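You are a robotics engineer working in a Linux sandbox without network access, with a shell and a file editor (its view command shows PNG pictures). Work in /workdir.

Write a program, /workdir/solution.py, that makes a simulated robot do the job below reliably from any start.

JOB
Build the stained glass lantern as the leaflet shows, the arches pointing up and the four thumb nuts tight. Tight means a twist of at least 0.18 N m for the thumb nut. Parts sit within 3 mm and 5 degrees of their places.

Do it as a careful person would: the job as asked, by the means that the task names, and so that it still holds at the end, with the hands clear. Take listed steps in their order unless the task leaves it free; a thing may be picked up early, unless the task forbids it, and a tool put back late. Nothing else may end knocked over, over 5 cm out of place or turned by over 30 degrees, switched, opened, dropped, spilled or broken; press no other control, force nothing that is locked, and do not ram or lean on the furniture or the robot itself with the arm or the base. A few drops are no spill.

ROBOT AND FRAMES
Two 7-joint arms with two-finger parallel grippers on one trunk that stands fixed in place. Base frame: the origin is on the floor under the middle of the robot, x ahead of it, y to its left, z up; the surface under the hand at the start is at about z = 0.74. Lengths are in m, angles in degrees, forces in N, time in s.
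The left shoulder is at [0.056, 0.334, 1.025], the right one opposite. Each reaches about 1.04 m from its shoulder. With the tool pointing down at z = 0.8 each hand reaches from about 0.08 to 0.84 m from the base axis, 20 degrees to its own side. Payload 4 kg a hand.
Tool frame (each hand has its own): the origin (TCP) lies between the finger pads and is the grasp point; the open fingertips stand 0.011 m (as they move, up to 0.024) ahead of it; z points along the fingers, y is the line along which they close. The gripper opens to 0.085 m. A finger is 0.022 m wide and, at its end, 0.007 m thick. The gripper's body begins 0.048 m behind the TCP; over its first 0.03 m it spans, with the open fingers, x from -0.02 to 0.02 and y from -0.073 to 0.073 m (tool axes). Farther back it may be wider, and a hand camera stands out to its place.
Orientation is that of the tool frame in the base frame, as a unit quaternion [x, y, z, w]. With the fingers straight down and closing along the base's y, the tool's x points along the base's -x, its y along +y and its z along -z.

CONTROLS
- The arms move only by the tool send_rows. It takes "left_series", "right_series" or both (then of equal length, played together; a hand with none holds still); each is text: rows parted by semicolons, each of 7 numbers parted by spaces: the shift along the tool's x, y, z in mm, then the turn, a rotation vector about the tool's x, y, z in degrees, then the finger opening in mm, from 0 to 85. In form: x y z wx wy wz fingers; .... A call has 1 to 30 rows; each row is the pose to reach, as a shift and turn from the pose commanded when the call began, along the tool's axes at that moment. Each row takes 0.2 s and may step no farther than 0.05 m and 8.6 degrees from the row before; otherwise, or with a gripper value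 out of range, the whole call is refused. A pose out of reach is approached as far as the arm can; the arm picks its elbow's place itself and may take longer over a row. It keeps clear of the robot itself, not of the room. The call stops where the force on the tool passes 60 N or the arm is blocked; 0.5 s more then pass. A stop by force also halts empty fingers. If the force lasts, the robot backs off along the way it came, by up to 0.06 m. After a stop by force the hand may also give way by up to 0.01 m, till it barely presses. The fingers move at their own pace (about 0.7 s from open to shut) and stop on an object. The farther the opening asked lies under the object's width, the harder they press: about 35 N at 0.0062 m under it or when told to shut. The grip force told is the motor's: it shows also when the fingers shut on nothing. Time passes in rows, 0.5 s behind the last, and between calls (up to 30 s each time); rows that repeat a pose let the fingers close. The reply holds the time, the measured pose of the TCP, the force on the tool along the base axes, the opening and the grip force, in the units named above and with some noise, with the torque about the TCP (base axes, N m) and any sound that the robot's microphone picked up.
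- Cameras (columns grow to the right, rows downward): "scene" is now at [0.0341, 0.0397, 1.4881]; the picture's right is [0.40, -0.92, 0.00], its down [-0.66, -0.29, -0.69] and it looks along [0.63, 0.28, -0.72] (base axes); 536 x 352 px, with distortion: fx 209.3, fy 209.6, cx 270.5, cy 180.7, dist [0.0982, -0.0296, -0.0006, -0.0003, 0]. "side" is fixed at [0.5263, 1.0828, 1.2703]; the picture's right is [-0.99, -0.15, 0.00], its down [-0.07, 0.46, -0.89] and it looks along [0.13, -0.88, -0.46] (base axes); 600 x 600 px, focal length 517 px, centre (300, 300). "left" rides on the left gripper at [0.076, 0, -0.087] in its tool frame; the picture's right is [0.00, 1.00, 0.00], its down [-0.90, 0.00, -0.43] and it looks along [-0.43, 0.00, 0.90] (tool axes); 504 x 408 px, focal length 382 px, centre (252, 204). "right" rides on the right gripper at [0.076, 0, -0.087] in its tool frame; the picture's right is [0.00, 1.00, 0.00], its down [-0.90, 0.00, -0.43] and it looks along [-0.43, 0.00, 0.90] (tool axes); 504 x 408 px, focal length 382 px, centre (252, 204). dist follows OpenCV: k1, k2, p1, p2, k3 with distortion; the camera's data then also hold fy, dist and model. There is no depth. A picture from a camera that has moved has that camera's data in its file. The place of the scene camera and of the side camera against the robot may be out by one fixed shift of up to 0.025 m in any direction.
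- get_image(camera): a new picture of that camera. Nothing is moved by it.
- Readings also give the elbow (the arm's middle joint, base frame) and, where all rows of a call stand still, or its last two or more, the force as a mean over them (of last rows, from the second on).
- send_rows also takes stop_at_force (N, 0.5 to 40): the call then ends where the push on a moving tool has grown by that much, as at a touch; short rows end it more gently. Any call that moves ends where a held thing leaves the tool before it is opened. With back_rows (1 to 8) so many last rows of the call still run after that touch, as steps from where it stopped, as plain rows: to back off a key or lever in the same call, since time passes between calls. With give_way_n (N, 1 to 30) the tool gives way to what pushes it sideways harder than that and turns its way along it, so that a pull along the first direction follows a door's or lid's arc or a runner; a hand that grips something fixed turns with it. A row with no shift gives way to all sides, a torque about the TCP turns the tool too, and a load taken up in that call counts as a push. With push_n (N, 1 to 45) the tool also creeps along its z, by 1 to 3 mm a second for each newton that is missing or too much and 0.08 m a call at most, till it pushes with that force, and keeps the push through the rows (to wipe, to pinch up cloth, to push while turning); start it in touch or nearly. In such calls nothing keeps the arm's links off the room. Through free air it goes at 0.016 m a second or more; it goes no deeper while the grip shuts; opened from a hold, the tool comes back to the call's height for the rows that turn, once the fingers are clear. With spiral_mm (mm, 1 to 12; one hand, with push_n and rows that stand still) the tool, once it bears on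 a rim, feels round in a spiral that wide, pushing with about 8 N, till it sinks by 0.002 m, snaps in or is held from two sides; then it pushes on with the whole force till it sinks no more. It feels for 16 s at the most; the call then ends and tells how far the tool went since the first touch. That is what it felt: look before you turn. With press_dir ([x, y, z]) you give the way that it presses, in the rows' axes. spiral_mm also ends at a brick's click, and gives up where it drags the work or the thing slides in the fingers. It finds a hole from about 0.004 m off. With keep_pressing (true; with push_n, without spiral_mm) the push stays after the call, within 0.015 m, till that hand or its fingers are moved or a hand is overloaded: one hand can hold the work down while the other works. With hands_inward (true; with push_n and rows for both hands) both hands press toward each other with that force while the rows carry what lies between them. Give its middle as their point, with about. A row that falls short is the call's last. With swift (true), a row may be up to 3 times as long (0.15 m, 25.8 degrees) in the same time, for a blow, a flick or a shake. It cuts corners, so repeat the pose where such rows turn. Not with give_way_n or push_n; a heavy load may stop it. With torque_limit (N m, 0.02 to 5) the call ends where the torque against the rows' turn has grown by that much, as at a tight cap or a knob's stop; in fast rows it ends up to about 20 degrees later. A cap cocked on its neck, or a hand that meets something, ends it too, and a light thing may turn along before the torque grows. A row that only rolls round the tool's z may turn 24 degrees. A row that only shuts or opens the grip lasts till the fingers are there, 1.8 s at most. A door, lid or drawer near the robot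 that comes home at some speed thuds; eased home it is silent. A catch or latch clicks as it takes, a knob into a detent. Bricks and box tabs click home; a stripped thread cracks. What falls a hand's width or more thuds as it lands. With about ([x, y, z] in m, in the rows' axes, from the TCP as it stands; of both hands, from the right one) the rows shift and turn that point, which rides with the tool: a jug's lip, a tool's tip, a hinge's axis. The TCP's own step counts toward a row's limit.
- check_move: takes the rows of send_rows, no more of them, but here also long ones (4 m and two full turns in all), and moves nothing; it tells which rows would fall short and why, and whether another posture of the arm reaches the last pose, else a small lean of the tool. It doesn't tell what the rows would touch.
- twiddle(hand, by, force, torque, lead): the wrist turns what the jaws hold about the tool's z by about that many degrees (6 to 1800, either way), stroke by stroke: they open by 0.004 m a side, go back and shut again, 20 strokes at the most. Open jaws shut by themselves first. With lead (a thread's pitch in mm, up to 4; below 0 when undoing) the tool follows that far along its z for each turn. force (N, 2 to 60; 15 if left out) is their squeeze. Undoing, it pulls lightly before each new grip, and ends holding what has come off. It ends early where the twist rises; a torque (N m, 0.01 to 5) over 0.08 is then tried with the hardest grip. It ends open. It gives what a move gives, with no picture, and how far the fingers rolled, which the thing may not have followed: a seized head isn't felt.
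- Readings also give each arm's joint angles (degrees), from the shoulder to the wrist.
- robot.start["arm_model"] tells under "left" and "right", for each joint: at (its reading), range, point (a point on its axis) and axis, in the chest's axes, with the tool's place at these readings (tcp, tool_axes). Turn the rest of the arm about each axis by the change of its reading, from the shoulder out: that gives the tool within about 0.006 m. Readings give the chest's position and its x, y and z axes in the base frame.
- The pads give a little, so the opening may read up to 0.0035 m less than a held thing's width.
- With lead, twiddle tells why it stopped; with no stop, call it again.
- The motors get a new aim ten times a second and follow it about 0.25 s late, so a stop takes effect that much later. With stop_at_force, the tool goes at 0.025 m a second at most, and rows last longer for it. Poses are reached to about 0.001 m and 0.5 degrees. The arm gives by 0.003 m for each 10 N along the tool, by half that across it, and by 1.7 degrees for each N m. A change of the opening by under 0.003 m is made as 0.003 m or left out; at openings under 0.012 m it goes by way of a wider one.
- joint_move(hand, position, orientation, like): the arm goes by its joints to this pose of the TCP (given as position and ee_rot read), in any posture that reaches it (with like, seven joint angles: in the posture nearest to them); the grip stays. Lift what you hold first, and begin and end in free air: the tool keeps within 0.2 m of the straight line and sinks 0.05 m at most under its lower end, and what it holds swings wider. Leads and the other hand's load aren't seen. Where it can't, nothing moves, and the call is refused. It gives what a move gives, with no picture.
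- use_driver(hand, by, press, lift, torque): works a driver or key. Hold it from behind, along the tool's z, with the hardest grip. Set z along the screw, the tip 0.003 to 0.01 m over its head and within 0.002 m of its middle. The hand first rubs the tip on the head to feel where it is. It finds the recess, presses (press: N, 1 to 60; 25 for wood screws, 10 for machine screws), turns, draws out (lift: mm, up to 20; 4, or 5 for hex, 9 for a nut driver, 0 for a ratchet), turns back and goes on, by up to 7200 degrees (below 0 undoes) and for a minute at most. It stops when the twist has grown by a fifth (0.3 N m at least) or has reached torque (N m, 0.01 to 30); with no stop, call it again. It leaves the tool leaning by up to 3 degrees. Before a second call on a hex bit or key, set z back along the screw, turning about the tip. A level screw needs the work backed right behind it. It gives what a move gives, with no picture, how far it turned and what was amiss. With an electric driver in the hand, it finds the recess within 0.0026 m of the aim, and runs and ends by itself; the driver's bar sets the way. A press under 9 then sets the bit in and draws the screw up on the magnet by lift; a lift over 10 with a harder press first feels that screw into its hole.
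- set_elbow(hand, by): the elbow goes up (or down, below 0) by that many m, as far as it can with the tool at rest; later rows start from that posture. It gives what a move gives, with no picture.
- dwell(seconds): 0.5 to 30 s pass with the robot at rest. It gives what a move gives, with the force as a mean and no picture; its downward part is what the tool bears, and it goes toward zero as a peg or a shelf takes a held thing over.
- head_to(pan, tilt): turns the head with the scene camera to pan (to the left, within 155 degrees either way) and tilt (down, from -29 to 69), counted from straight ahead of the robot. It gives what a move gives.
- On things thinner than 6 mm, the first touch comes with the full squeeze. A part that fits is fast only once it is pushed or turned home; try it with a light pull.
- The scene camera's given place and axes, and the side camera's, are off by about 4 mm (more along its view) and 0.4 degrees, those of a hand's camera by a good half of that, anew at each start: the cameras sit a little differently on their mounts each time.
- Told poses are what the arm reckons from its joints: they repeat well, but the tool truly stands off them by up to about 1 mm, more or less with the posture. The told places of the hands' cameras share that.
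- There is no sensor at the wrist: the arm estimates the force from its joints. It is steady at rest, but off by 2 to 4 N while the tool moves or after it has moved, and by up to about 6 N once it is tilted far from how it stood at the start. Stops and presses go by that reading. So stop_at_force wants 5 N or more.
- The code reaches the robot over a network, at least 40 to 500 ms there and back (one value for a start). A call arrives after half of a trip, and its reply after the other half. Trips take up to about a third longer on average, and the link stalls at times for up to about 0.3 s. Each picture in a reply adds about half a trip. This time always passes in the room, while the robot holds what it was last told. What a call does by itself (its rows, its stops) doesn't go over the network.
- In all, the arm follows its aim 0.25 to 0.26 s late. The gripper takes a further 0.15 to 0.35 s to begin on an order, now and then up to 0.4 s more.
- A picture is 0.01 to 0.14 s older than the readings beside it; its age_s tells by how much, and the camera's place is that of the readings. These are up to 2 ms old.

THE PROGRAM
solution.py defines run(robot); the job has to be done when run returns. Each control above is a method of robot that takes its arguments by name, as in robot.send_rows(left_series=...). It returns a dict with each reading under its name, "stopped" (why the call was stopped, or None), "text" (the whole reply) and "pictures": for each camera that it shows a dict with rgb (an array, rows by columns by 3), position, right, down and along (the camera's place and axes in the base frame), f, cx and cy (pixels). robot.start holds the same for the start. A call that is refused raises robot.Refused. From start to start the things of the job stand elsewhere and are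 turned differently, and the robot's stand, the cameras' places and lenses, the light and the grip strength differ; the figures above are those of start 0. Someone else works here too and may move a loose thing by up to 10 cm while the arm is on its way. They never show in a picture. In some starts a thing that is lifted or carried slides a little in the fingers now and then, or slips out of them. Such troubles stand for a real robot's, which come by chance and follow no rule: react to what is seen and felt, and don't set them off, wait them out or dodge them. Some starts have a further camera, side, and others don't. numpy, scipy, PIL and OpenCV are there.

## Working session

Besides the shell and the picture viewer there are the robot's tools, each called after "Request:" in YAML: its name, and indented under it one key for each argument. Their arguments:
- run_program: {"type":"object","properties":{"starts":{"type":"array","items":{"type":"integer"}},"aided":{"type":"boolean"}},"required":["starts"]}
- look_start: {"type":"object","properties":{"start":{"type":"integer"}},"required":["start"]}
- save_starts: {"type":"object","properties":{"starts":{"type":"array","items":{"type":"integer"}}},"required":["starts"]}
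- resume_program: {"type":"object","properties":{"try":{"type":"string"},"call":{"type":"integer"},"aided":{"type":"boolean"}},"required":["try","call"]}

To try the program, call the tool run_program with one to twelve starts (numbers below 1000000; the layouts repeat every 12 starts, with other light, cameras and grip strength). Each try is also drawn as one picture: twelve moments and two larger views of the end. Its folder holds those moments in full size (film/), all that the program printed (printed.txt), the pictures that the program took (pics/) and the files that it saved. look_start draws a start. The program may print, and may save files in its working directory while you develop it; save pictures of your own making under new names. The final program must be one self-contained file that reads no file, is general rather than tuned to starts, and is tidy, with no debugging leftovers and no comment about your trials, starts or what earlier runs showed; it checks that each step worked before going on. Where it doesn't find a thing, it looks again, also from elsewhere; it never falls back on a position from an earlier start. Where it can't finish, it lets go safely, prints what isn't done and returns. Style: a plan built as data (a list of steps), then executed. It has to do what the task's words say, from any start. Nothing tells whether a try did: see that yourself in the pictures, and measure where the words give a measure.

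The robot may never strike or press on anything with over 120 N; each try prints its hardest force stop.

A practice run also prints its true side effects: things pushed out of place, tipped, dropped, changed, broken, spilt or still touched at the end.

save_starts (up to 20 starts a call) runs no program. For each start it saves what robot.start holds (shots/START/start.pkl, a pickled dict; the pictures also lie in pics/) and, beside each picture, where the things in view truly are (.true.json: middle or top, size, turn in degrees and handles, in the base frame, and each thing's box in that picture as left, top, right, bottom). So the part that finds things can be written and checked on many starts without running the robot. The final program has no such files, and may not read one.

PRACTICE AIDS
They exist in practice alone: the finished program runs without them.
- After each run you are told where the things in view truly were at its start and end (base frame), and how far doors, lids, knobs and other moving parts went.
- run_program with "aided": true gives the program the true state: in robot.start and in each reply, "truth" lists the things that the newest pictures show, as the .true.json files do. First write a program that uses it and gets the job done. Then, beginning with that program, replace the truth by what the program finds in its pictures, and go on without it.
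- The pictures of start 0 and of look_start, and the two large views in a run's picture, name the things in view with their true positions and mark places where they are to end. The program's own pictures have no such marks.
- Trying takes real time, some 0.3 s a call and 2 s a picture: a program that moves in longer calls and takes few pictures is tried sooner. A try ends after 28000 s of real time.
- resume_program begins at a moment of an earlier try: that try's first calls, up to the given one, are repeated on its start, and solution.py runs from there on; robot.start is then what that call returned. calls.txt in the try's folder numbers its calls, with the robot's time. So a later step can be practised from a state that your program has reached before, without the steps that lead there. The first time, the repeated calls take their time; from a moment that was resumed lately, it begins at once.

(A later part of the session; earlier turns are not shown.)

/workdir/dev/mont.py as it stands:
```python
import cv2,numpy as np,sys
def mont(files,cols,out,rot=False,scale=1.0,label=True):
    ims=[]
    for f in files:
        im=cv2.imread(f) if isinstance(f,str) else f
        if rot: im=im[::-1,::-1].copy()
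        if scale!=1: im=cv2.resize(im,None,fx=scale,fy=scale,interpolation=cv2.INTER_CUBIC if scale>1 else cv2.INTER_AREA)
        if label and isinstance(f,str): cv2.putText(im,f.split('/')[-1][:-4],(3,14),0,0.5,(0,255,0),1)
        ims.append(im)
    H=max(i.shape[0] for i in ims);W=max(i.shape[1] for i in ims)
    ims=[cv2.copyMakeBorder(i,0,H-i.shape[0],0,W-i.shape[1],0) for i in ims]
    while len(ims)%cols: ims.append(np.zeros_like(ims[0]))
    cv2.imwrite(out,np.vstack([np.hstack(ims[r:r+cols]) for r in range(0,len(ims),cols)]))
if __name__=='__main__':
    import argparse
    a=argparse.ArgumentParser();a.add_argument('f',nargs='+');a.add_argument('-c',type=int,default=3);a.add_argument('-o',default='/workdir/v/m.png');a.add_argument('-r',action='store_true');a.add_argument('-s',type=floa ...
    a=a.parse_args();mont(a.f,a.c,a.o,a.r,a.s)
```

View /workdir/v/m.png

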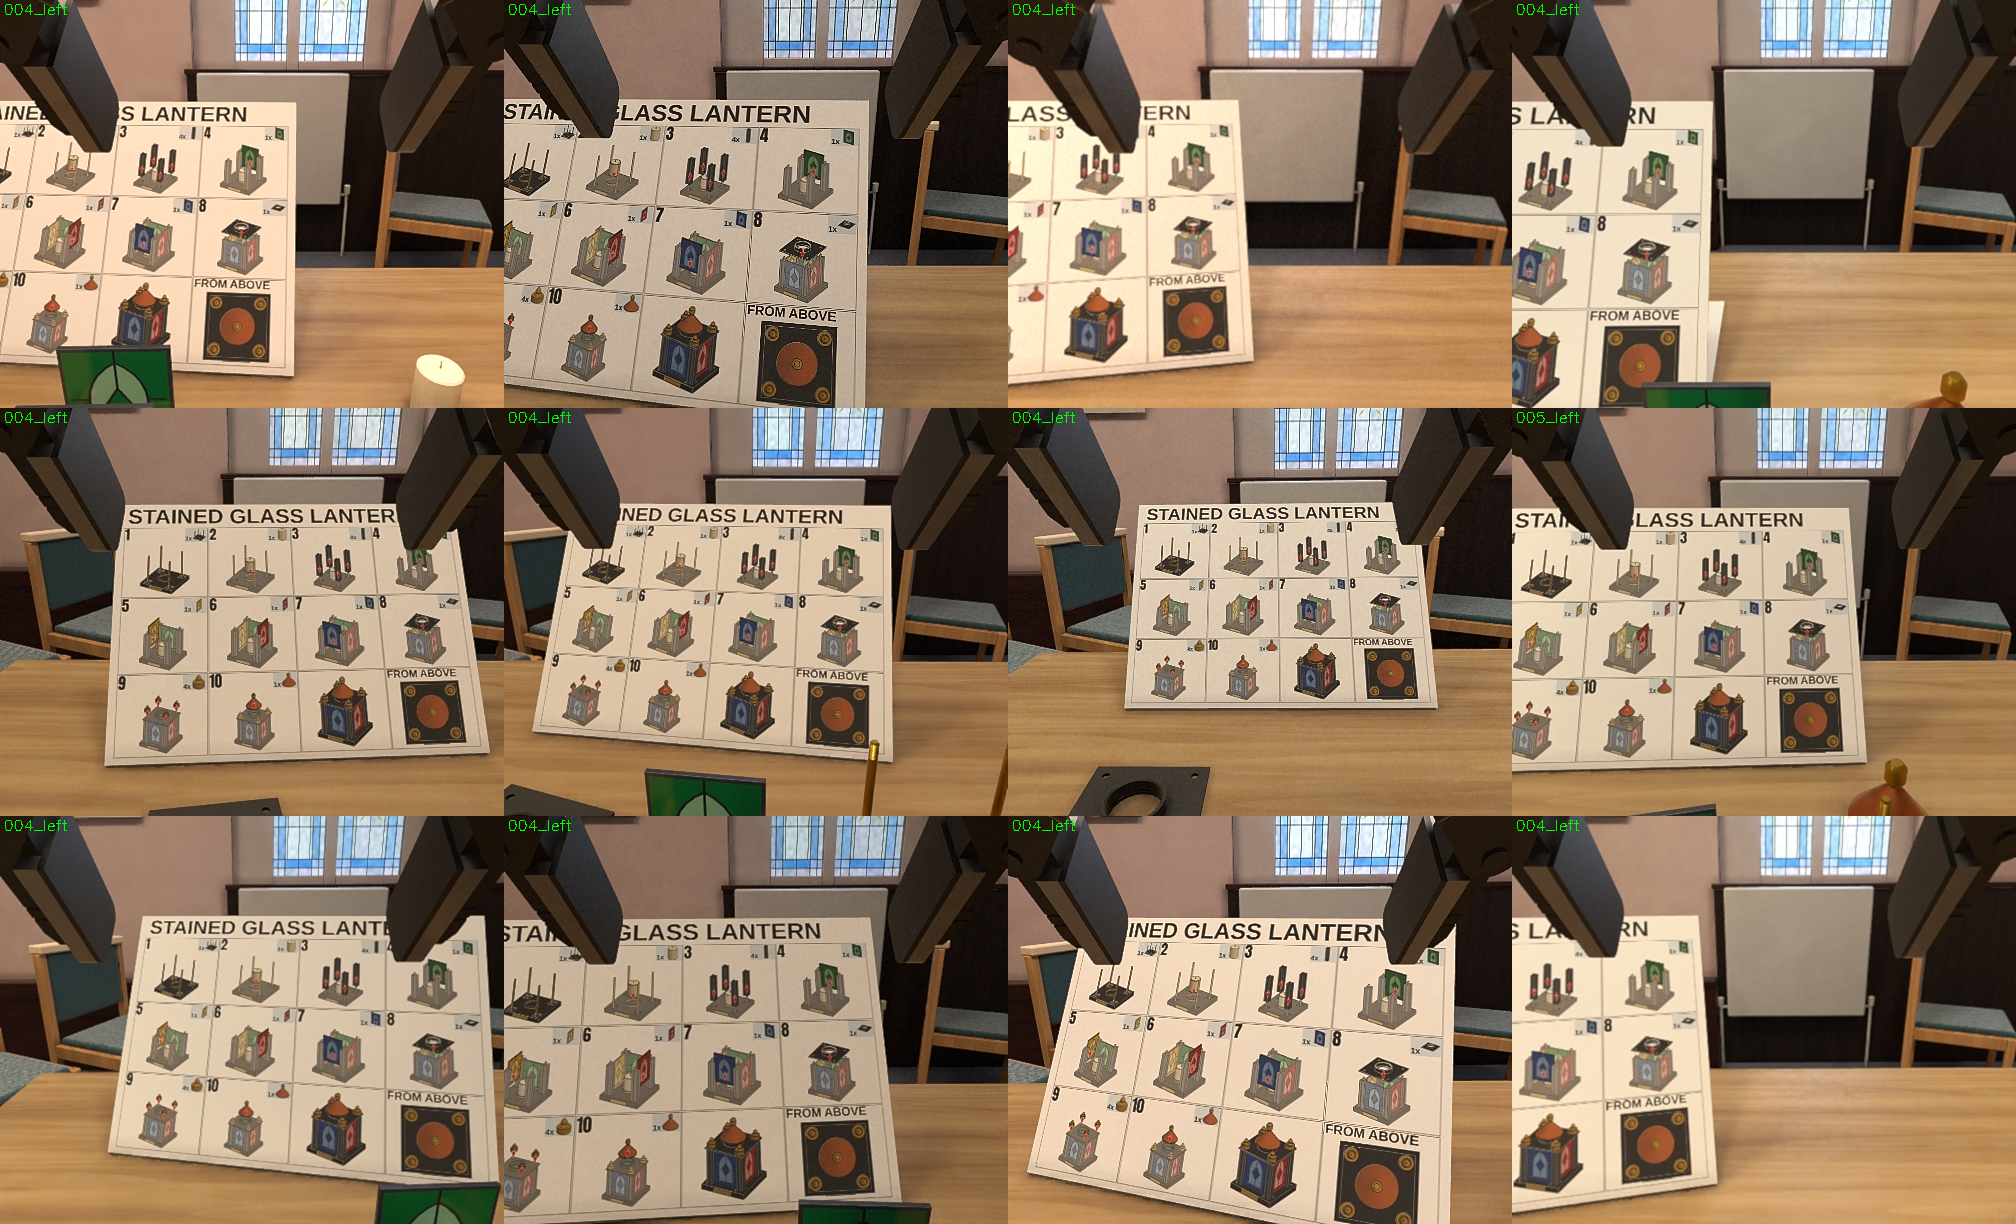

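```bash
cd /workdir; cat > dev/mot1.py <<'E'
import numpy as np, cv2, time, pickle
from scipy.spatial.transform import Rotation as Rot
np.set_printoptions(precision=4,suppress=True,linewidth=160)
DOWN = Rot.from_quat([0,1,0,0])
def pose(r,h): return np.array(r[h+'_position']), Rot.from_quat(r[h+'_ee_rot'])
def ori(yaw,tilt=0): return Rot.from_euler('z',yaw,degrees=True)*Rot.from_euler('y',-tilt,degrees=True)*DOWN
def yawof(R):
    y=R.apply([0,1,0]); return np.degrees(np.arctan2(-y[0],y[1]))
class M:
    def __init__(s,robot):
        s.robot=robot; s.r=robot.start; s.gap={h:min(85,round(s.r[h+'_finger_gap']*1000)) for h in('left','right')}; s.shots=[]
    def rows(s,h,poses,**kw):
        p0,R0=pose(s.r,h)
        out=[]
        for p,R in poses:
            out.append(' '.join('%.2f'%v for v in [*(R0.inv().apply(p-p0)*1000),*np.degrees((R0.inv()*R).as_rotvec()),s.gap[h]]))
        s.r=s.robot.send_rows(**{h+'_series':';'.join(out)},**kw)
        if s.r['stopped']: print('STOP',s.r['stopped'])
        return s.r
    def go(s,h,p,R=None,gap=None,step=0.04,astep=8,hold=0,turn=None,**kw):
        p0,R0=pose(s.r,h); p=np.array(p,float)
        if R is None: R=R0
        if gap is not None: s.gap[h]=gap
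        w=(R*R0.inv()).as_rotvec()
        n=int(max(1,np.ceil(np.linalg.norm(p-p0)/step),np.ceil(np.degrees(np.linalg.norm(w))/astep)))
        P=[(p0+(p-p0)*i/n,Rot.from_rotvec(w*i/n)*R0) for i in range(1,n+1)]
        P+=[P[-1]]*hold
        for k in range(0,len(P),30):
            s.rows(h,P[k:k+30],**kw)
            if s.r['stopped']: break
        return s.r
    def rel(s,h,d,**kw):
        return s.go(h,pose(s.r,h)[0]+np.array(d),**kw)
    def grip(s,h,g,n=5):
        s.gap[h]=g
        s.r=s.robot.send_rows(**{h+'_series':';'.join(['0 0 0 0 0 0 %.1f'%g]*n)})
        return s.r
    def dwell(s,t=0.5):
        s.r=s.robot.dwell(seconds=t); return s.r
    def snap(s,h,tag=''):
        r=s.robot.get_image(camera=h)
        pic=r['pictures'][h]
        s.shots.append(dict(pic=pic,h=h,tag=tag,r={k:v for k,v in s.r.items() if k not in('pictures','text')}))
        return pic
    def save(s): pickle.dump(s.shots,open('shots.pkl','wb'))
    def show(s,h,tag=''):
        p,R=pose(s.r,h); z=R.apply([0,0,1])
        print(tag,'t',s.r['time'],p,'yaw %.2f'%yawof(R),'z',z[:2],'F',s.r[h+'_force'],'T',s.r[h+'_wrist_torque'],'gap',s.r[h+'_finger_gap'],s.r[h+'_gripper_force'],'q',s.r[h+'_joint angles'])
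    def view(s,h,target,yaw,tilt,dist,**kw):
        R=ori(yaw,tilt); al=R.apply([-0.43,0,0.9028]); c=np.array(target)-al*dist
        return s.go(h,c-R.apply([0.076,0,-0.087]),R,**kw)
def truth(r,name): return [t for t in r['truth'] if t['name']==name]
E
cat dev/mot1.py > solution.py; cat >> solution.py <<'E'
def run(robot):
    m=M(robot); h='left'
    print(robot.start['truth'][:2])
    B=np.array([0.548,0.075,0.81])
    m.go(h,[0.5,0.15,1.0],ori(0)); m.show(h)
    for y in (0,45,90,135,180,225,270):
        m.view(h,B,y,0,0.27); m.show(h,'moved'); m.dwell(); m.show(h,'dwell'); m.dwell(2); m.show(h,'dwell')
        m.snap(h,'base%d'%y)
    for d in (0.0002,0.0002,0.0005,0.0005,-0.0002,-0.0002,-0.0005,-0.001,0.001,0.002):
        m.r=robot.send_rows(left_series='%f 0 0 0 0 0 85'%(d*1000)); m.show(h,'step %f'%d)
    for d in (0.0002,0.0002,0.0005,0.0005,-0.0002,-0.0002,-0.0005,-0.001,0.001,0.002):
        m.r=robot.send_rows(left_series='0 %f 0 0 0 0 85'%(d*1000)); m.show(h,'step %f'%d)
    for y in (180,90):
        m.view(h,[0.548,0.075,0.80],y,0,0.20,hold=2); m.snap(h,'basenear%d'%y)
    m.rel(h,[0,0,0.08])
    C=np.array([0.546,0.413,0.75])
    m.view(h,C,90,0,0.32,hold=2); m.snap(h,'crownfar')
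    m.view(h,C,90,0,0.22,hold=2); m.snap(h,'crown')
    m.view(h,C,180,0,0.22,hold=2); m.snap(h,'crown')
    m.view(h,C,180,-15,0.25,hold=2); m.snap(h,'crown'); m.show(h)
    m.view(h,C,180,0,0.32,hold=2)
    P=np.array([0.6,0.215,0.8])
    m.view(h,P,180,0,0.28,hold=2); m.snap(h,'panes')
    m.view(h,P,270,0,0.22,hold=2); m.snap(h,'panes'); m.show(h)
    m.view(h,P,270,25,0.25,hold=2); m.snap(h,'panes'); m.show(h)
    m.go(h,[0.4,0.45,1.05],ori(270))
    h='right'
    Q=np.array([0.535,-0.109,0.856])
    for y in (-21,-111,-201):
        m.view(h,Q,y,0,0.17,hold=2); m.snap(h,'posts'); m.show(h)
    m.view(h,Q-[0,0,0.06],-111,20,0.25,hold=2); m.snap(h,'posts'); m.show(h)
    m.view(h,Q,-90,0,0.25,hold=2)
    m.view(h,[0.58,-0.292,0.755],-90,0,0.3,hold=2)
    m.view(h,[0.58,-0.292,0.755],-90,0,0.16,hold=2); m.snap(h,'nut'); m.show(h)
    m.view(h,[0.58,-0.292,0.755],-20,35,0.16,hold=2); m.snap(h,'nut'); m.show(h)
    m.rel(h,[0,0,0.2])
    m.view(h,[0.705,-0.071,0.77],10,25,0.22,hold=2); m.snap(h,'candle'); m.show(h)
    m.view(h,[0.821,0.011,0.77],10,40,0.2,hold=2); m.snap(h,'roof'); m.show(h)
    m.save()
E
```

```text
(no output)
```

Request:
run_program:
  starts: [10]
  aided: true

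```text
start 10: the program ran to its end; ended at 118 s after 89 calls; force stops 0; side effects: none; picture: runs/005_start10/film.png
truly, at the start (base frame, m): lantern base middle [0.548, 0.075, 0.807], turned 93.0 degrees; corner post middle [0.516, -0.066, 0.801], turned -111.0 degrees; corner post middle [0.492, -0.128, 0.801], turned -111.0 degrees; corner post middle [0.577, -0.09, 0.801], turned -111.0 degrees; corner post middle [0.553, -0.152, 0.801], turned -111.0 degrees; candle middle [0.705, -0.071, 0.765], turned 178.0 degrees; blue pane middle [0.653, 0.215, 0.798], turned -90.0 degrees; red pane middle [0.549, 0.215, 0.798], turned -90.0 degrees; green pane middle [0.705, 0.215, 0.798], turned -90.0 degrees; yellow pane middle [0.601, 0.215, 0.798], turned -90.0 degrees; crown plate middle [0.546, 0.413, 0.749], turned -156.0 degrees; lantern roof middle [0.821, 0.011, 0.775], turned -64.0 degrees; thumb nut middle [0.708, -0.244, 0.754], turned -61.0 degrees; thumb nut middle [0.58, -0.292, 0.754], turned 143.0 degrees; thumb nut middle [0.882, -0.123, 0.754], turned 153.0 degrees; thumb nut middle [0.694, 0.027, 0.754], turned 66.0 degrees
truly, at the end (base frame, m): lantern base middle [0.548, 0.075, 0.807], turned 93.0 degrees; corner post middle [0.516, -0.066, 0.801], turned -111.0 degrees; corner post middle [0.492, -0.128, 0.801], turned -111.0 degrees; corner post middle [0.577, -0.09, 0.801], turned -111.0 degrees; corner post middle [0.553, -0.152, 0.801], turned -111.0 degrees; candle middle [0.705, -0.071, 0.765], turned 178.0 degrees; blue pane middle [0.653, 0.215, 0.798], turned -90.0 degrees; red pane middle [0.549, 0.215, 0.798], turned -90.0 degrees; green pane middle [0.705, 0.215, 0.798], turned -90.0 degrees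; yellow pane middle [0.601, 0.215, 0.798], turned -90.0 degrees; crown plate middle [0.546, 0.413, 0.749], turned -156.0 degrees; lantern roof middle [0.821, 0.011, 0.775], turned -64.0 degrees; thumb nut middle [0.708, -0.244, 0.754], turned -61.0 degrees; thumb nut middle [0.58, -0.292, 0.754], turned 143.0 degrees; thumb nut middle [0.882, -0.123, 0.754], turned 153.0 degrees; thumb nut middle [0.694, 0.027, 0.754], turned 66.0 degrees
w -90.00 z [-0.0014  0.0014] F [-0.1, -2.1, 0.5] T [0.23, 0.02, 0.02] gap 0.0853 0.0 q [40.3, 35.5, 30.3, 75.1, -17.7, 74.1, -99.8]
step -0.001000 t 56.0 [0.5472 0.117  0.9671] yaw -90.00 z [-0.0014  0.0014] F [0.8, -1.7, 1.0] T [0.15, 0.17, 0.0] gap 0.0853 0.1 q [40.4, 35.4, 30.3, 75.3, -17.6, 74.0, -99.9]
step 0.001000 t 56.8 [0.5485 0.1179 0.9671] yaw -90.00 z [-0.0014  0.0014] F [0.0, -1.0, 1.0] T [0.07, -0.02, 0.05] gap 0.0853 0.1 q [40.2, 35.6, 30.2, 75.0, -17.7, 74.1, -99.8]
step 0.002000 t 57.6 [0.5499 0.118  0.9673] yaw -90.00 z [-0.0014  0.0014] F [-0.4, -0.7, 1.0] T [0.03, -0.12, 0.02] gap 0.0853 0.1 q [40.1, 35.8, 30.2, 74.7, -17.7, 74.3, -99.7]
 t 75.5 [0.5404 0.4129 0.8925] yaw -179.97 z [0.2598 0.004 ] F [0.8, -1.3, 1.5] T [0.13, 0.04, 0.02] gap 0.0853 0.0 q [-7.1, 25.0, 6.4, 108.1, -10.6, 32.7, 20.7]
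 t 83.2 [0.6005 0.2344 0.9114] yaw -90.00 z [0.0042 0.0014] F [-0.3, -2.0, 0.6] T [0.26, 0.04, 0.04] gap 0.0853 0.0 q [24.9, 40.1, 27.1, 77.1, -18.5, 67.0, -86.1]
 t 85.2 [0.5992 0.3019 0.9122] yaw -90.07 z [-0.0055 -0.4252] F [-0.9, -0.9, 1.3] T [0.1, -0.03, 0.04] gap 0.0853 0.1 q [-2.0, 41.1, 16.1, 78.4, -36.5, 73.0, -60.5]
 t 89.6 [ 0.5376 -0.1103  0.9219] yaw -21.20 z [ 0.002  -0.0004] F [0.4, 1.2, -1.0] T [-0.29, -0.03, -0.06] gap 0.0853 0.1 q [9.0, 38.3, -27.5, 79.9, 18.3, 66.1, 120.0]
 t 93.2 [ 0.5344 -0.1111  0.9233] yaw -110.78 z [-0.0028  0.0005] F [2.4, 1.2, -0.5] T [-0.25, 0.14, -0.12] gap 0.0853 0.0 q [21.0, 35.1, -5.9, 80.9, 3.6, 64.3, 41.8]
 t 96.8 [ 0.5323 -0.1082  0.9226] yaw 159.13 z [-0.0016  0.0023] F [-0.9, 0.6, 0.2] T [-0.16, -0.41, -0.09] gap 0.0853 0.1 q [35.4, 35.1, 17.6, 82.0, -11.2, 64.6, -36.9]
 t 100.5 [ 0.5626 -0.0372  0.9153] yaw -111.10 z [-0.1236 -0.3212] F [-1.5, 0.0, -2.0] T [-0.05, -0.18, 0.08] gap 0.0853 0.0 q [36.0, 57.9, 0.6, 39.9, 10.6, 99.0, 33.3]
 t 106.3 [ 0.5807 -0.2997  0.8123] yaw -90.00 z [0.0014 0.0042] F [-0.6, 1.0, -0.1] T [-0.2, -0.31, -0.23] gap 0.0853 0.1 q [-1.4, 43.5, -7.4, 88.7, 6.6, 48.2, 81.6]
 t 109.6 [ 0.5548 -0.2826  0.8063] yaw -19.87 z [ 0.5382 -0.1984] F [2.0, 0.5, -2.1] T [-0.04, -0.09, -0.28] gap 0.0853 0.1 q [53.4, 47.0, 51.1, 127.1, 49.5, -15.8, 86.6]
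 t 115.4 [ 0.6417 -0.0824  0.8648] yaw 10.02 z [0.4169 0.0757] F [-0.6, 0.5, -1.5] T [-0.13, -0.41, -0.25] gap 0.0853 0.1 q [20.8, 39.9, -8.7, 91.1, 27.6, 27.5, 141.4]
 t 117.4 [ 0.7542 -0.0007  0.835 ] yaw 9.91 z [0.6336 0.1114] F [1.6, 1.6, -3.5] T [-0.17, -0.39, -0.3] gap 0.0853 0.0 q [34.0, 53.5, 6.7, 76.6, 35.0, 15.0, 126.9]
```

```bash
cd /workdir; ls runs/005*; cut -c1-230 runs/005*/printed.txt | head -48
```

```text
calls.txt
film
film.png
pics
printed.txt
shots.pkl
solution.py
[{'name': 'lantern base', 'centre': [0.548, 0.075, 0.807], 'size': [0.134, 0.135, 0.135], 'yaw': 93.0, 'tilt': 0, 'foot_top_z': [0.74, 0.875]}, {'name': 'corner post', 'centre': [0.516, -0.066, 0.801], 'size': [0.02, 0.02, 0.11], 
 t 1.3 [0.4997 0.1503 1.0003] yaw -0.00 z [-0.002  0.002] F [-0.3, -0.5, 1.5] T [-0.06, 0.01, 0.02] gap 0.0853 0.0 q [-0.5, 29.3, -36.4, 82.2, 17.6, 74.3, 142.8]
moved t 2.5 [0.5083 0.075  0.9661] yaw 0.11 z [-0.004  0.006] F [1.2, 0.2, 0.9] T [-0.15, 0.21, -0.13] gap 0.0853 0.0 q [10.1, 36.3, -34.8, 77.1, 20.8, 73.2, 134.2]
dwell t 3.6 [0.5079 0.0749 0.9669] yaw -0.00 z [-0.002  0.002] F [0.9, -0.2, 1.7] T [-0.11, 0.17, -0.15] gap 0.0853 0.2 q [9.9, 36.1, -34.9, 77.4, 20.7, 72.9, 134.3]
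dwell t 6.3 [0.5079 0.0749 0.9668] yaw -0.00 z [-0.002  0.002] F [0.8, -0.3, 1.5] T [-0.11, 0.17, -0.19] gap 0.0853 0.0 q [9.9, 36.1, -34.9, 77.4, 20.7, 72.9, 134.3]
moved t 8.3 [0.5206 0.0469 0.9666] yaw 45.03 z [ 0.0026 -0.0011] F [0.0, 0.7, 1.9] T [-0.19, 0.03, -0.02] gap 0.0853 0.0 q [18.7, 37.0, -23.6, 72.1, 14.7, 73.5, 92.8]
dwell t 9.4 [0.5203 0.0467 0.9665] yaw 45.03 z [ 0.0026 -0.0011] F [-0.5, -0.1, 1.8] T [-0.08, -0.04, -0.05] gap 0.0853 0.0 q [18.7, 37.0, -23.7, 72.2, 14.7, 73.5, 92.8]
dwell t 12.0 [0.5203 0.0467 0.9665] yaw 45.03 z [ 0.0026 -0.0011] F [-0.5, -0.1, 1.8] T [-0.08, -0.04, -0.03] gap 0.0853 0.2 q [18.7, 37.0, -23.7, 72.2, 14.7, 73.5, 92.8]
moved t 14.1 [0.5479 0.0349 0.967 ] yaw 89.84 z [-0.0014  0.0014] F [-0.9, -2.0, 2.1] T [0.02, -0.07, 0.08] gap 0.0853 0.1 q [24.8, 39.9, -12.7, 64.3, 8.4, 76.7, 53.6]
dwell t 15.2 [0.5479 0.0349 0.9672] yaw 89.68 z [-0.0014  0.0014] F [-1.3, -1.4, 1.4] T [-0.07, -0.1, 0.05] gap 0.0853 0.0 q [24.8, 39.9, -12.8, 64.3, 8.4, 76.7, 53.7]
dwell t 17.9 [0.5479 0.0349 0.9672] yaw 89.68 z [-0.0014  0.0014] F [-1.2, -1.4, 1.5] T [-0.08, -0.09, 0.06] gap 0.0853 0.0 q [24.8, 39.9, -12.8, 64.3, 8.4, 76.7, 53.7]
moved t 20.0 [0.5762 0.0469 0.9667] yaw 135.33 z [ 0.0051 -0.0086] F [-1.2, -1.4, 0.7] T [0.11, -0.15, -0.01] gap 0.0853 0.1 q [27.3, 41.6, -2.4, 60.2, 1.4, 77.9, 15.3]
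dwell t 21.1 [0.5763 0.0468 0.9668] yaw 135.33 z [ 0.004 -0.006] F [0.1, -1.2, 1.4] T [0.04, -0.01, 0.0] gap 0.0853 0.1 q [27.4, 41.6, -2.4, 60.0, 1.4, 78.0, 15.3]
dwell t 23.7 [0.5763 0.0468 0.9668] yaw 135.33 z [ 0.004 -0.006] F [0.0, -1.1, 1.3] T [0.05, -0.01, 0.0] gap 0.0853 0.1 q [27.4, 41.6, -2.4, 60.0, 1.4, 78.0, 15.3]
moved t 25.7 [0.5877 0.0747 0.9668] yaw 180.00 z [ 0.002 -0.002] F [-0.4, -1.7, 1.2] T [0.06, 0.04, 0.05] gap 0.0853 0.0 q [29.3, 41.3, 7.6, 60.7, -5.2, 78.3, -22.5]
dwell t 26.9 [0.5879 0.0751 0.9668] yaw 179.89 z [ 0.002 -0.   ] F [0.0, -2.3, 1.4] T [0.13, 0.09, 0.02] gap 0.0853 0.0 q [29.2, 41.3, 7.6, 60.7, -5.1, 78.2, -22.3]
dwell t 29.5 [0.5879 0.0751 0.9668] yaw 179.89 z [ 0.002 -0.   ] F [0.0, -2.4, 1.4] T [0.17, 0.09, 0.03] gap 0.0853 0.2 q [29.2, 41.3, 7.6, 60.7, -5.1, 78.2, -22.3]
moved t 31.5 [0.5767 0.1031 0.9669] yaw -134.97 z [-0.0037 -0.0015] F [-0.3, -2.7, 0.4] T [0.21, -0.01, -0.02] gap 0.0853 0.1 q [33.4, 38.8, 19.6, 66.7, -12.6, 76.6, -60.0]
dwell t 32.6 [0.5768 0.103  0.9666] yaw -135.08 z [-0.0026  0.0011] F [-0.3, -2.4, 0.6] T [0.17, -0.03, -0.03] gap 0.0853 0.0 q [33.4, 38.9, 19.5, 66.6, -12.5, 76.7, -59.9]
dwell t 35.2 [0.5768 0.103  0.9667] yaw -135.08 z [-0.0026  0.0011] F [-0.3, -2.4, 0.6] T [0.17, 0.0, -0.02] gap 0.0853 0.1 q [33.4, 38.9, 19.5, 66.6, -12.5, 76.7, -59.9]
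moved t 37.2 [0.5475 0.1153 0.9673] yaw -89.84 z [0. 0.] F [1.7, -2.5, 0.6] T [0.26, 0.39, -0.08] gap 0.0853 0.1 q [40.5, 35.5, 30.3, 75.1, -17.8, 74.0, -100.2]
dwell t 38.4 [0.5476 0.1152 0.9668] yaw -90.00 z [-0.0014  0.0014] F [1.6, -1.9, 0.0] T [0.22, 0.37, -0.06] gap 0.0853 0.0 q [40.5, 35.6, 30.3, 75.0, -17.7, 74.1, -100.1]
dwell t 41.0 [0.5477 0.1152 0.9669] yaw -90.00 z [-0.0014  0.0014] F [1.7, -1.8, 0.0] T [0.2, 0.38, -0.07] gap 0.0853 0.0 q [40.5, 35.6, 30.3, 75.0, -17.7, 74.1, -100.0]
step 0.000200 t 42.0 [0.5476 0.1152 0.9669] yaw -90.00 z [-0.0014  0.0014] F [1.7, -1.8, 0.1] T [0.2, 0.39, -0.08] gap 0.0853 0.0 q [40.5, 35.6, 30.3, 75.0, -17.7, 74.1, -100.0]
step 0.000200 t 42.8 [0.5476 0.1152 0.9669] yaw -90.00 z [-0.0014  0.0014] F [1.6, -1.8, 0.1] T [0.2, 0.37, -0.07] gap 0.0853 0.2 q [40.5, 35.6, 30.3, 75.0, -17.7, 74.1, -100.0]
step 0.000500 t 43.6 [0.5475 0.1163 0.9671] yaw -90.00 z [-0.0014  0.0014] F [0.8, -2.2, 0.7] T [0.23, 0.22, -0.04] gap 0.0853 0.0 q [40.4, 35.5, 30.3, 75.2, -17.7, 74.1, -100.0]
step 0.000500 t 44.5 [0.5475 0.1162 0.9672] yaw -90.00 z [-0.0014  0.0014] F [0.8, -2.2, 0.7] T [0.23, 0.23, -0.04] gap 0.0853 0.1 q [40.5, 35.5, 30.3, 75.2, -17.7, 74.1, -100.0]
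step -0.000200 t 45.3 [0.5475 0.1163 0.9671] yaw -90.00 z [-0.0014  0.0014] F [0.8, -2.2, 0.7] T [0.22, 0.22, -0.07] gap 0.0853 0.1 q [40.5, 35.5, 30.3, 75.2, -17.7, 74.1, -100.0]
step -0.000200 t 46.1 [0.5475 0.1163 0.9671] yaw -90.00 z [-0.0014  0.0014] F [0.7, -2.2, 0.8] T [0.24, 0.23, -0.05] gap 0.0853 0.1 q [40.5, 35.5, 30.3, 75.2, -17.7, 74.1, -100.0]
step -0.000500 t 46.9 [0.5474 0.1153 0.967 ] yaw -90.00 z [-0.0014  0.0014] F [0.9, -1.6, 0.7] T [0.2, 0.21, -0.03] gap 0.0853 0.1 q [40.5, 35.6, 30.3, 75.0, -17.7, 74.2, -100.1]
step -0.001000 t 47.8 [0.5478 0.1143 0.967 ] yaw -90.00 z [-0.0014  0.0014] F [0.3, -1.4, 0.4] T [0.12, 0.11, -0.04] gap 0.0853 0.0 q [40.5, 35.7, 30.2, 74.9, -17.7, 74.2, -100.1]
step 0.001000 t 48.6 [0.5474 0.1154 0.9668] yaw -90.00 z [-0.0014  0.0014] F [0.2, -1.8, 0.4] T [0.2, 0.07, -0.07] gap 0.0853 0.1 q [40.5, 35.6, 30.3, 75.0, -17.7, 74.1, -100.1]
step 0.002000 t 49.4 [0.5482 0.1175 0.9671] yaw -90.00 z [-0.0014  0.0014] F [-0.2, -2.7, -0.3] T [0.29, 0.0, -0.02] gap 0.0853 0.1 q [40.3, 35.5, 30.3, 75.1, -17.7, 74.1, -99.8]
step 0.000200 t 50.2 [0.5482 0.1174 0.967 ] yaw -90.00 z [-0.0014  0.0014] F [-0.3, -2.7, -0.2] T [0.31, -0.02, -0.02] gap 0.0853 0.0 q [40.3, 35.5, 30.3, 75.1, -17.7, 74.1, -99.8]
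step 0.000200 t 51.0 [0.5482 0.1174 0.967 ] yaw -90.00 z [-0.0014  0.0014] F [-0.2, -2.7, -0.2] T [0.3, -0.01, -0.03] gap 0.0853 0.0 q [40.3, 35.5, 30.3, 75.1, -17.7, 74.1, -99.8]
step 0.000500 t 51.9 [0.5487 0.1177 0.9672] yaw -90.00 z [-0.0014  0.0014] F [0.0, -2.2, -0.1] T [0.22, 0.04, -0.02] gap 0.0853 0.1 q [40.2, 35.7, 30.3, 74.9, -17.7, 74.2, -99.8]
step 0.000500 t 52.7 [0.5487 0.1177 0.9671] yaw -90.00 z [-0.0014  0.0014] F [0.0, -2.2, -0.1] T [0.21, 0.04, 0.02] gap 0.0853 0.1 q [40.2, 35.7, 30.3, 74.9, -17.7, 74.2, -99.8]
step -0.000200 t 53.5 [0.5488 0.1177 0.9671] yaw -90.00 z [-0.0014  0.0014] F [0.0, -2.3, -0.1] T [0.24, 0.04, -0.01] gap 0.0853 0.1 q [40.2, 35.6, 30.3, 74.9, -17.7, 74.2, -99.8]
step -0.000200 t 54.3 [0.5488 0.1177 0.9671] yaw -90.00 z [-0.0014  0.0014] F [-0.1, -2.3, -0.1] T [0.21, 0.02, -0.01] gap 0.0853 0.0 q [40.2, 35.7, 30.3, 74.9, -17.7, 74.2, -99.8]
step -0.000500 t 55.2 [0.5478 0.1173 0.9669] yaw -90.00 z [-0.0014  0.0014] F [-0.1, -2.1, 0.5] T [0.23, 0.02, 0.02] gap 0.0853 0.0 q [40.3, 35.5, 30.3, 75.1, -17.7, 74.1, -99.8]
step -0.001000 t 56.0 [0.5472 0.117  0.9671] yaw -90.00 z [-0.0014  0.0014] F [0.8, -1.7, 1.0] T [0.15, 0.17, 0.0] gap 0.0853 0.1 q [40.4, 35.4, 30.3, 75.3, -17.6, 74.0, -99.9]
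step 0.001000 t 56.8 [0.5485 0.1179 0.9671] yaw -90.00 z [-0.0014  0.0014] F [0.0, -1.0, 1.0] T [0.07, -0.02, 0.05] gap 0.0853 0.1 q [40.2, 35.6, 30.2, 75.0, -17.7, 74.1, -99.8]
step 0.002000 t 57.6 [0.5499 0.118  0.9673] yaw -90.00 z [-0.0014  0.0014] F [-0.4, -0.7, 1.0] T [0.03, -0.12, 0.02] gap 0.0853 0.1 q [40.1, 35.8, 30.2, 74.7, -17.7, 74.3, -99.7]
 t 75.5 [0.5404 0.4129 0.8925] yaw -179.97 z [0.2598 0.004 ] F [0.8, -1.3, 1.5] T [0.13, 0.04, 0.02] gap 0.0853 0.0 q [-7.1, 25.0, 6.4, 108.1, -10.6, 32.7, 20.7]
 t 83.2 [0.6005 0.2344 0.9114] yaw -90.00 z [0.0042 0.0014] F [-0.3, -2.0, 0.6] T [0.26, 0.04, 0.04] gap 0.0853 0.0 q [24.9, 40.1, 27.1, 77.1, -18.5, 67.0, -86.1]
 t 85.2 [0.5992 0.3019 0.9122] yaw -90.07 z [-0.0055 -0.4252] F [-0.9, -0.9, 1.3] T [0.1, -0.03, 0.04] gap 0.0853 0.1 q [-2.0, 41.1, 16.1, 78.4, -36.5, 73.0, -60.5]
 t 89.6 [ 0.5376 -0.1103  0.9219] yaw -21.20 z [ 0.002  -0.0004] F [0.4, 1.2, -1.0] T [-0.29, -0.03, -0.06] gap 0.0853 0.1 q [9.0, 38.3, -27.5, 79.9, 18.3, 66.1, 120.0]
 t 93.2 [ 0.5344 -0.1111  0.9233] yaw -110.78 z [-0.0028  0.0005] F [2.4, 1.2, -0.5] T [-0.25, 0.14, -0.12] gap 0.0853 0.0 q [21.0, 35.1, -5.9, 80.9, 3.6, 64.3, 41.8]
```

```bash
cd /workdir; cat > dev/sh.py <<'E'
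import pickle,sys,cv2,glob,numpy as np
sys.path.insert(0,'/workdir/dev')
from mont import mont
def load(run):
    return pickle.load(open(glob.glob(f'/workdir/runs/{run}*/shots.pkl')[0],'rb'))
if __name__=='__main__':
    import argparse
    a=argparse.ArgumentParser();a.add_argument('run');a.add_argument('i',nargs='*',type=int);a.add_argument('-c',type=int,default=3);a.add_argument('-s',type=float,default=1);a.add_argument('--crop',type=int,nargs=4)
    a=a.parse_args();S=load(a.run);ims=[]
    for i in (a.i or range(len(S))):
        im=S[i]['pic']['rgb'][:,:,::-1].copy()
        if a.crop: im=im[a.crop[1]:a.crop[3],a.crop[0]:a.crop[2]].copy()
        im=cv2.resize(im,None,fx=a.s,fy=a.s,interpolation=cv2.INTER_CUBIC)
        cv2.putText(im,'%d %s'%(i,S[i]['tag']),(3,14),0,0.5,(0,255,0),1);ims.append(im)
    mont(ims,a.c,'/workdir/v/m.png')
E
python3 dev/sh.py 005 0 2 7 8 10 12 13 14 15 16 19 20 21 22 23 -c 4
```

```text
(no output)
```

View /workdir/v/m.png

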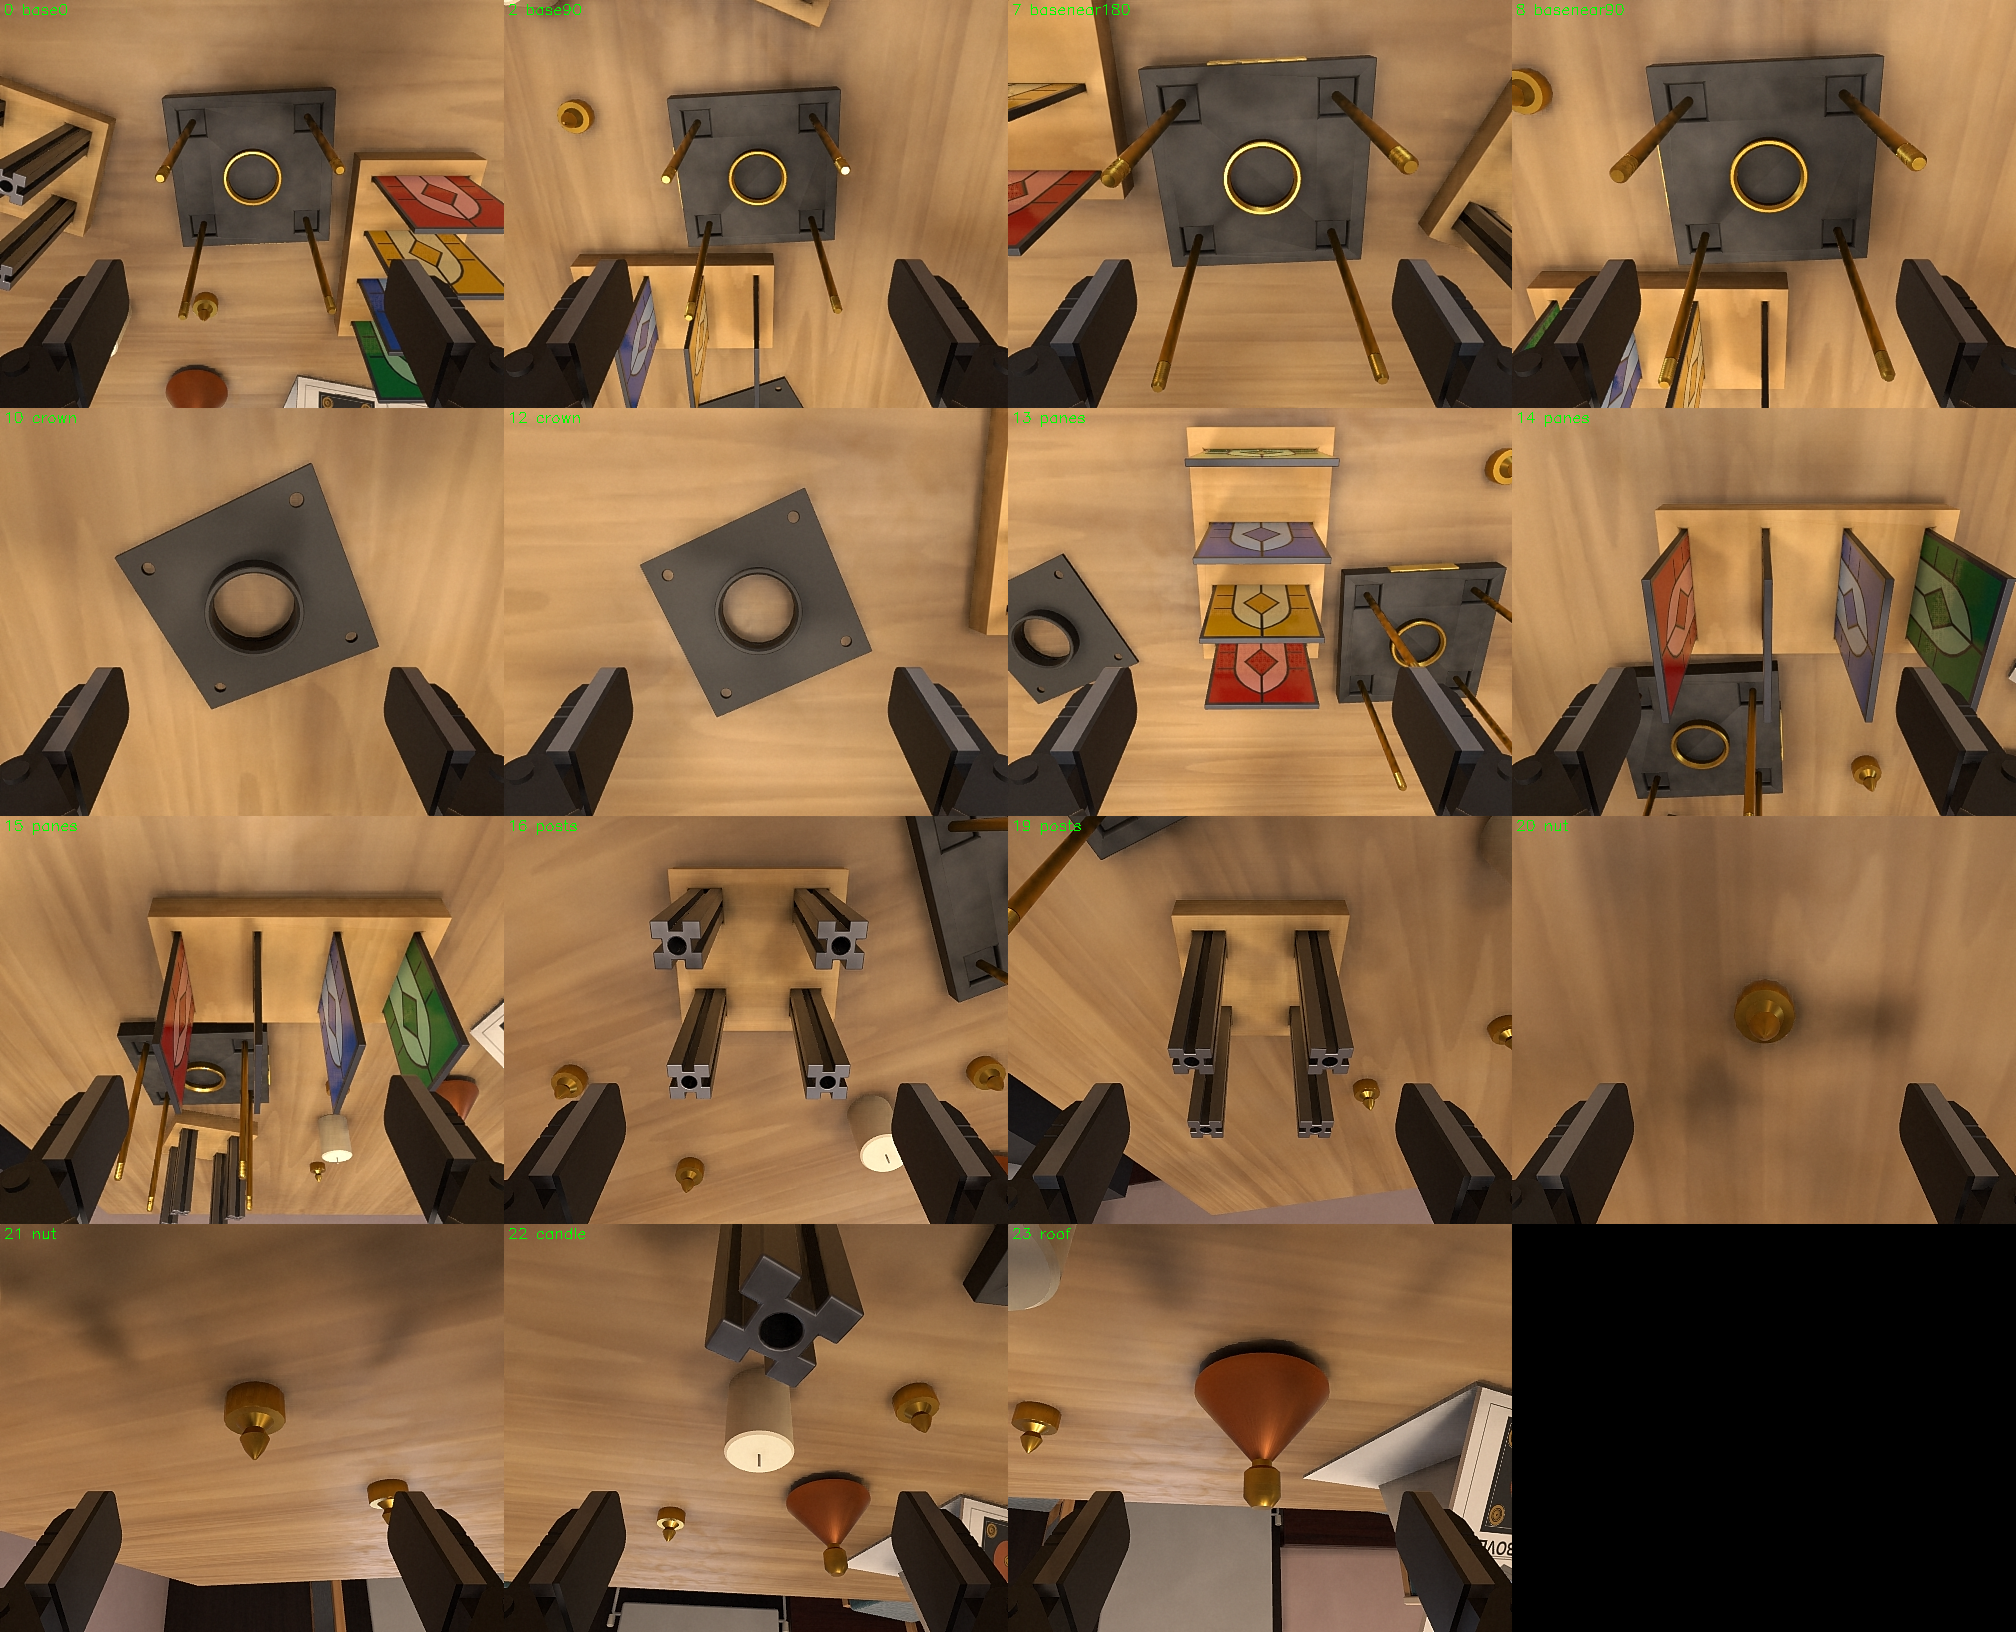

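```bash
cd /workdir; python3 - <<'E'
import sys;sys.path.insert(0,'dev')
from sh import *
S=load('005')
def c(i,x0,y0,w,h,s):
    return cv2.resize(S[i]['pic']['rgb'][y0:y0+h,x0:x0+w,::-1],None,fx=s,fy=s,interpolation=cv2.INTER_CUBIC)
mont([c(7,280,40,150,150,4),c(7,180,110,150,150,4),c(22,200,20,170,170,3.5),c(21,205,145,100,100,6),c(23,170,105,190,190,3.15),c(10,190,130,180,180,3.3)],3,'v/m.png')
E
```

```text
(no output)
```

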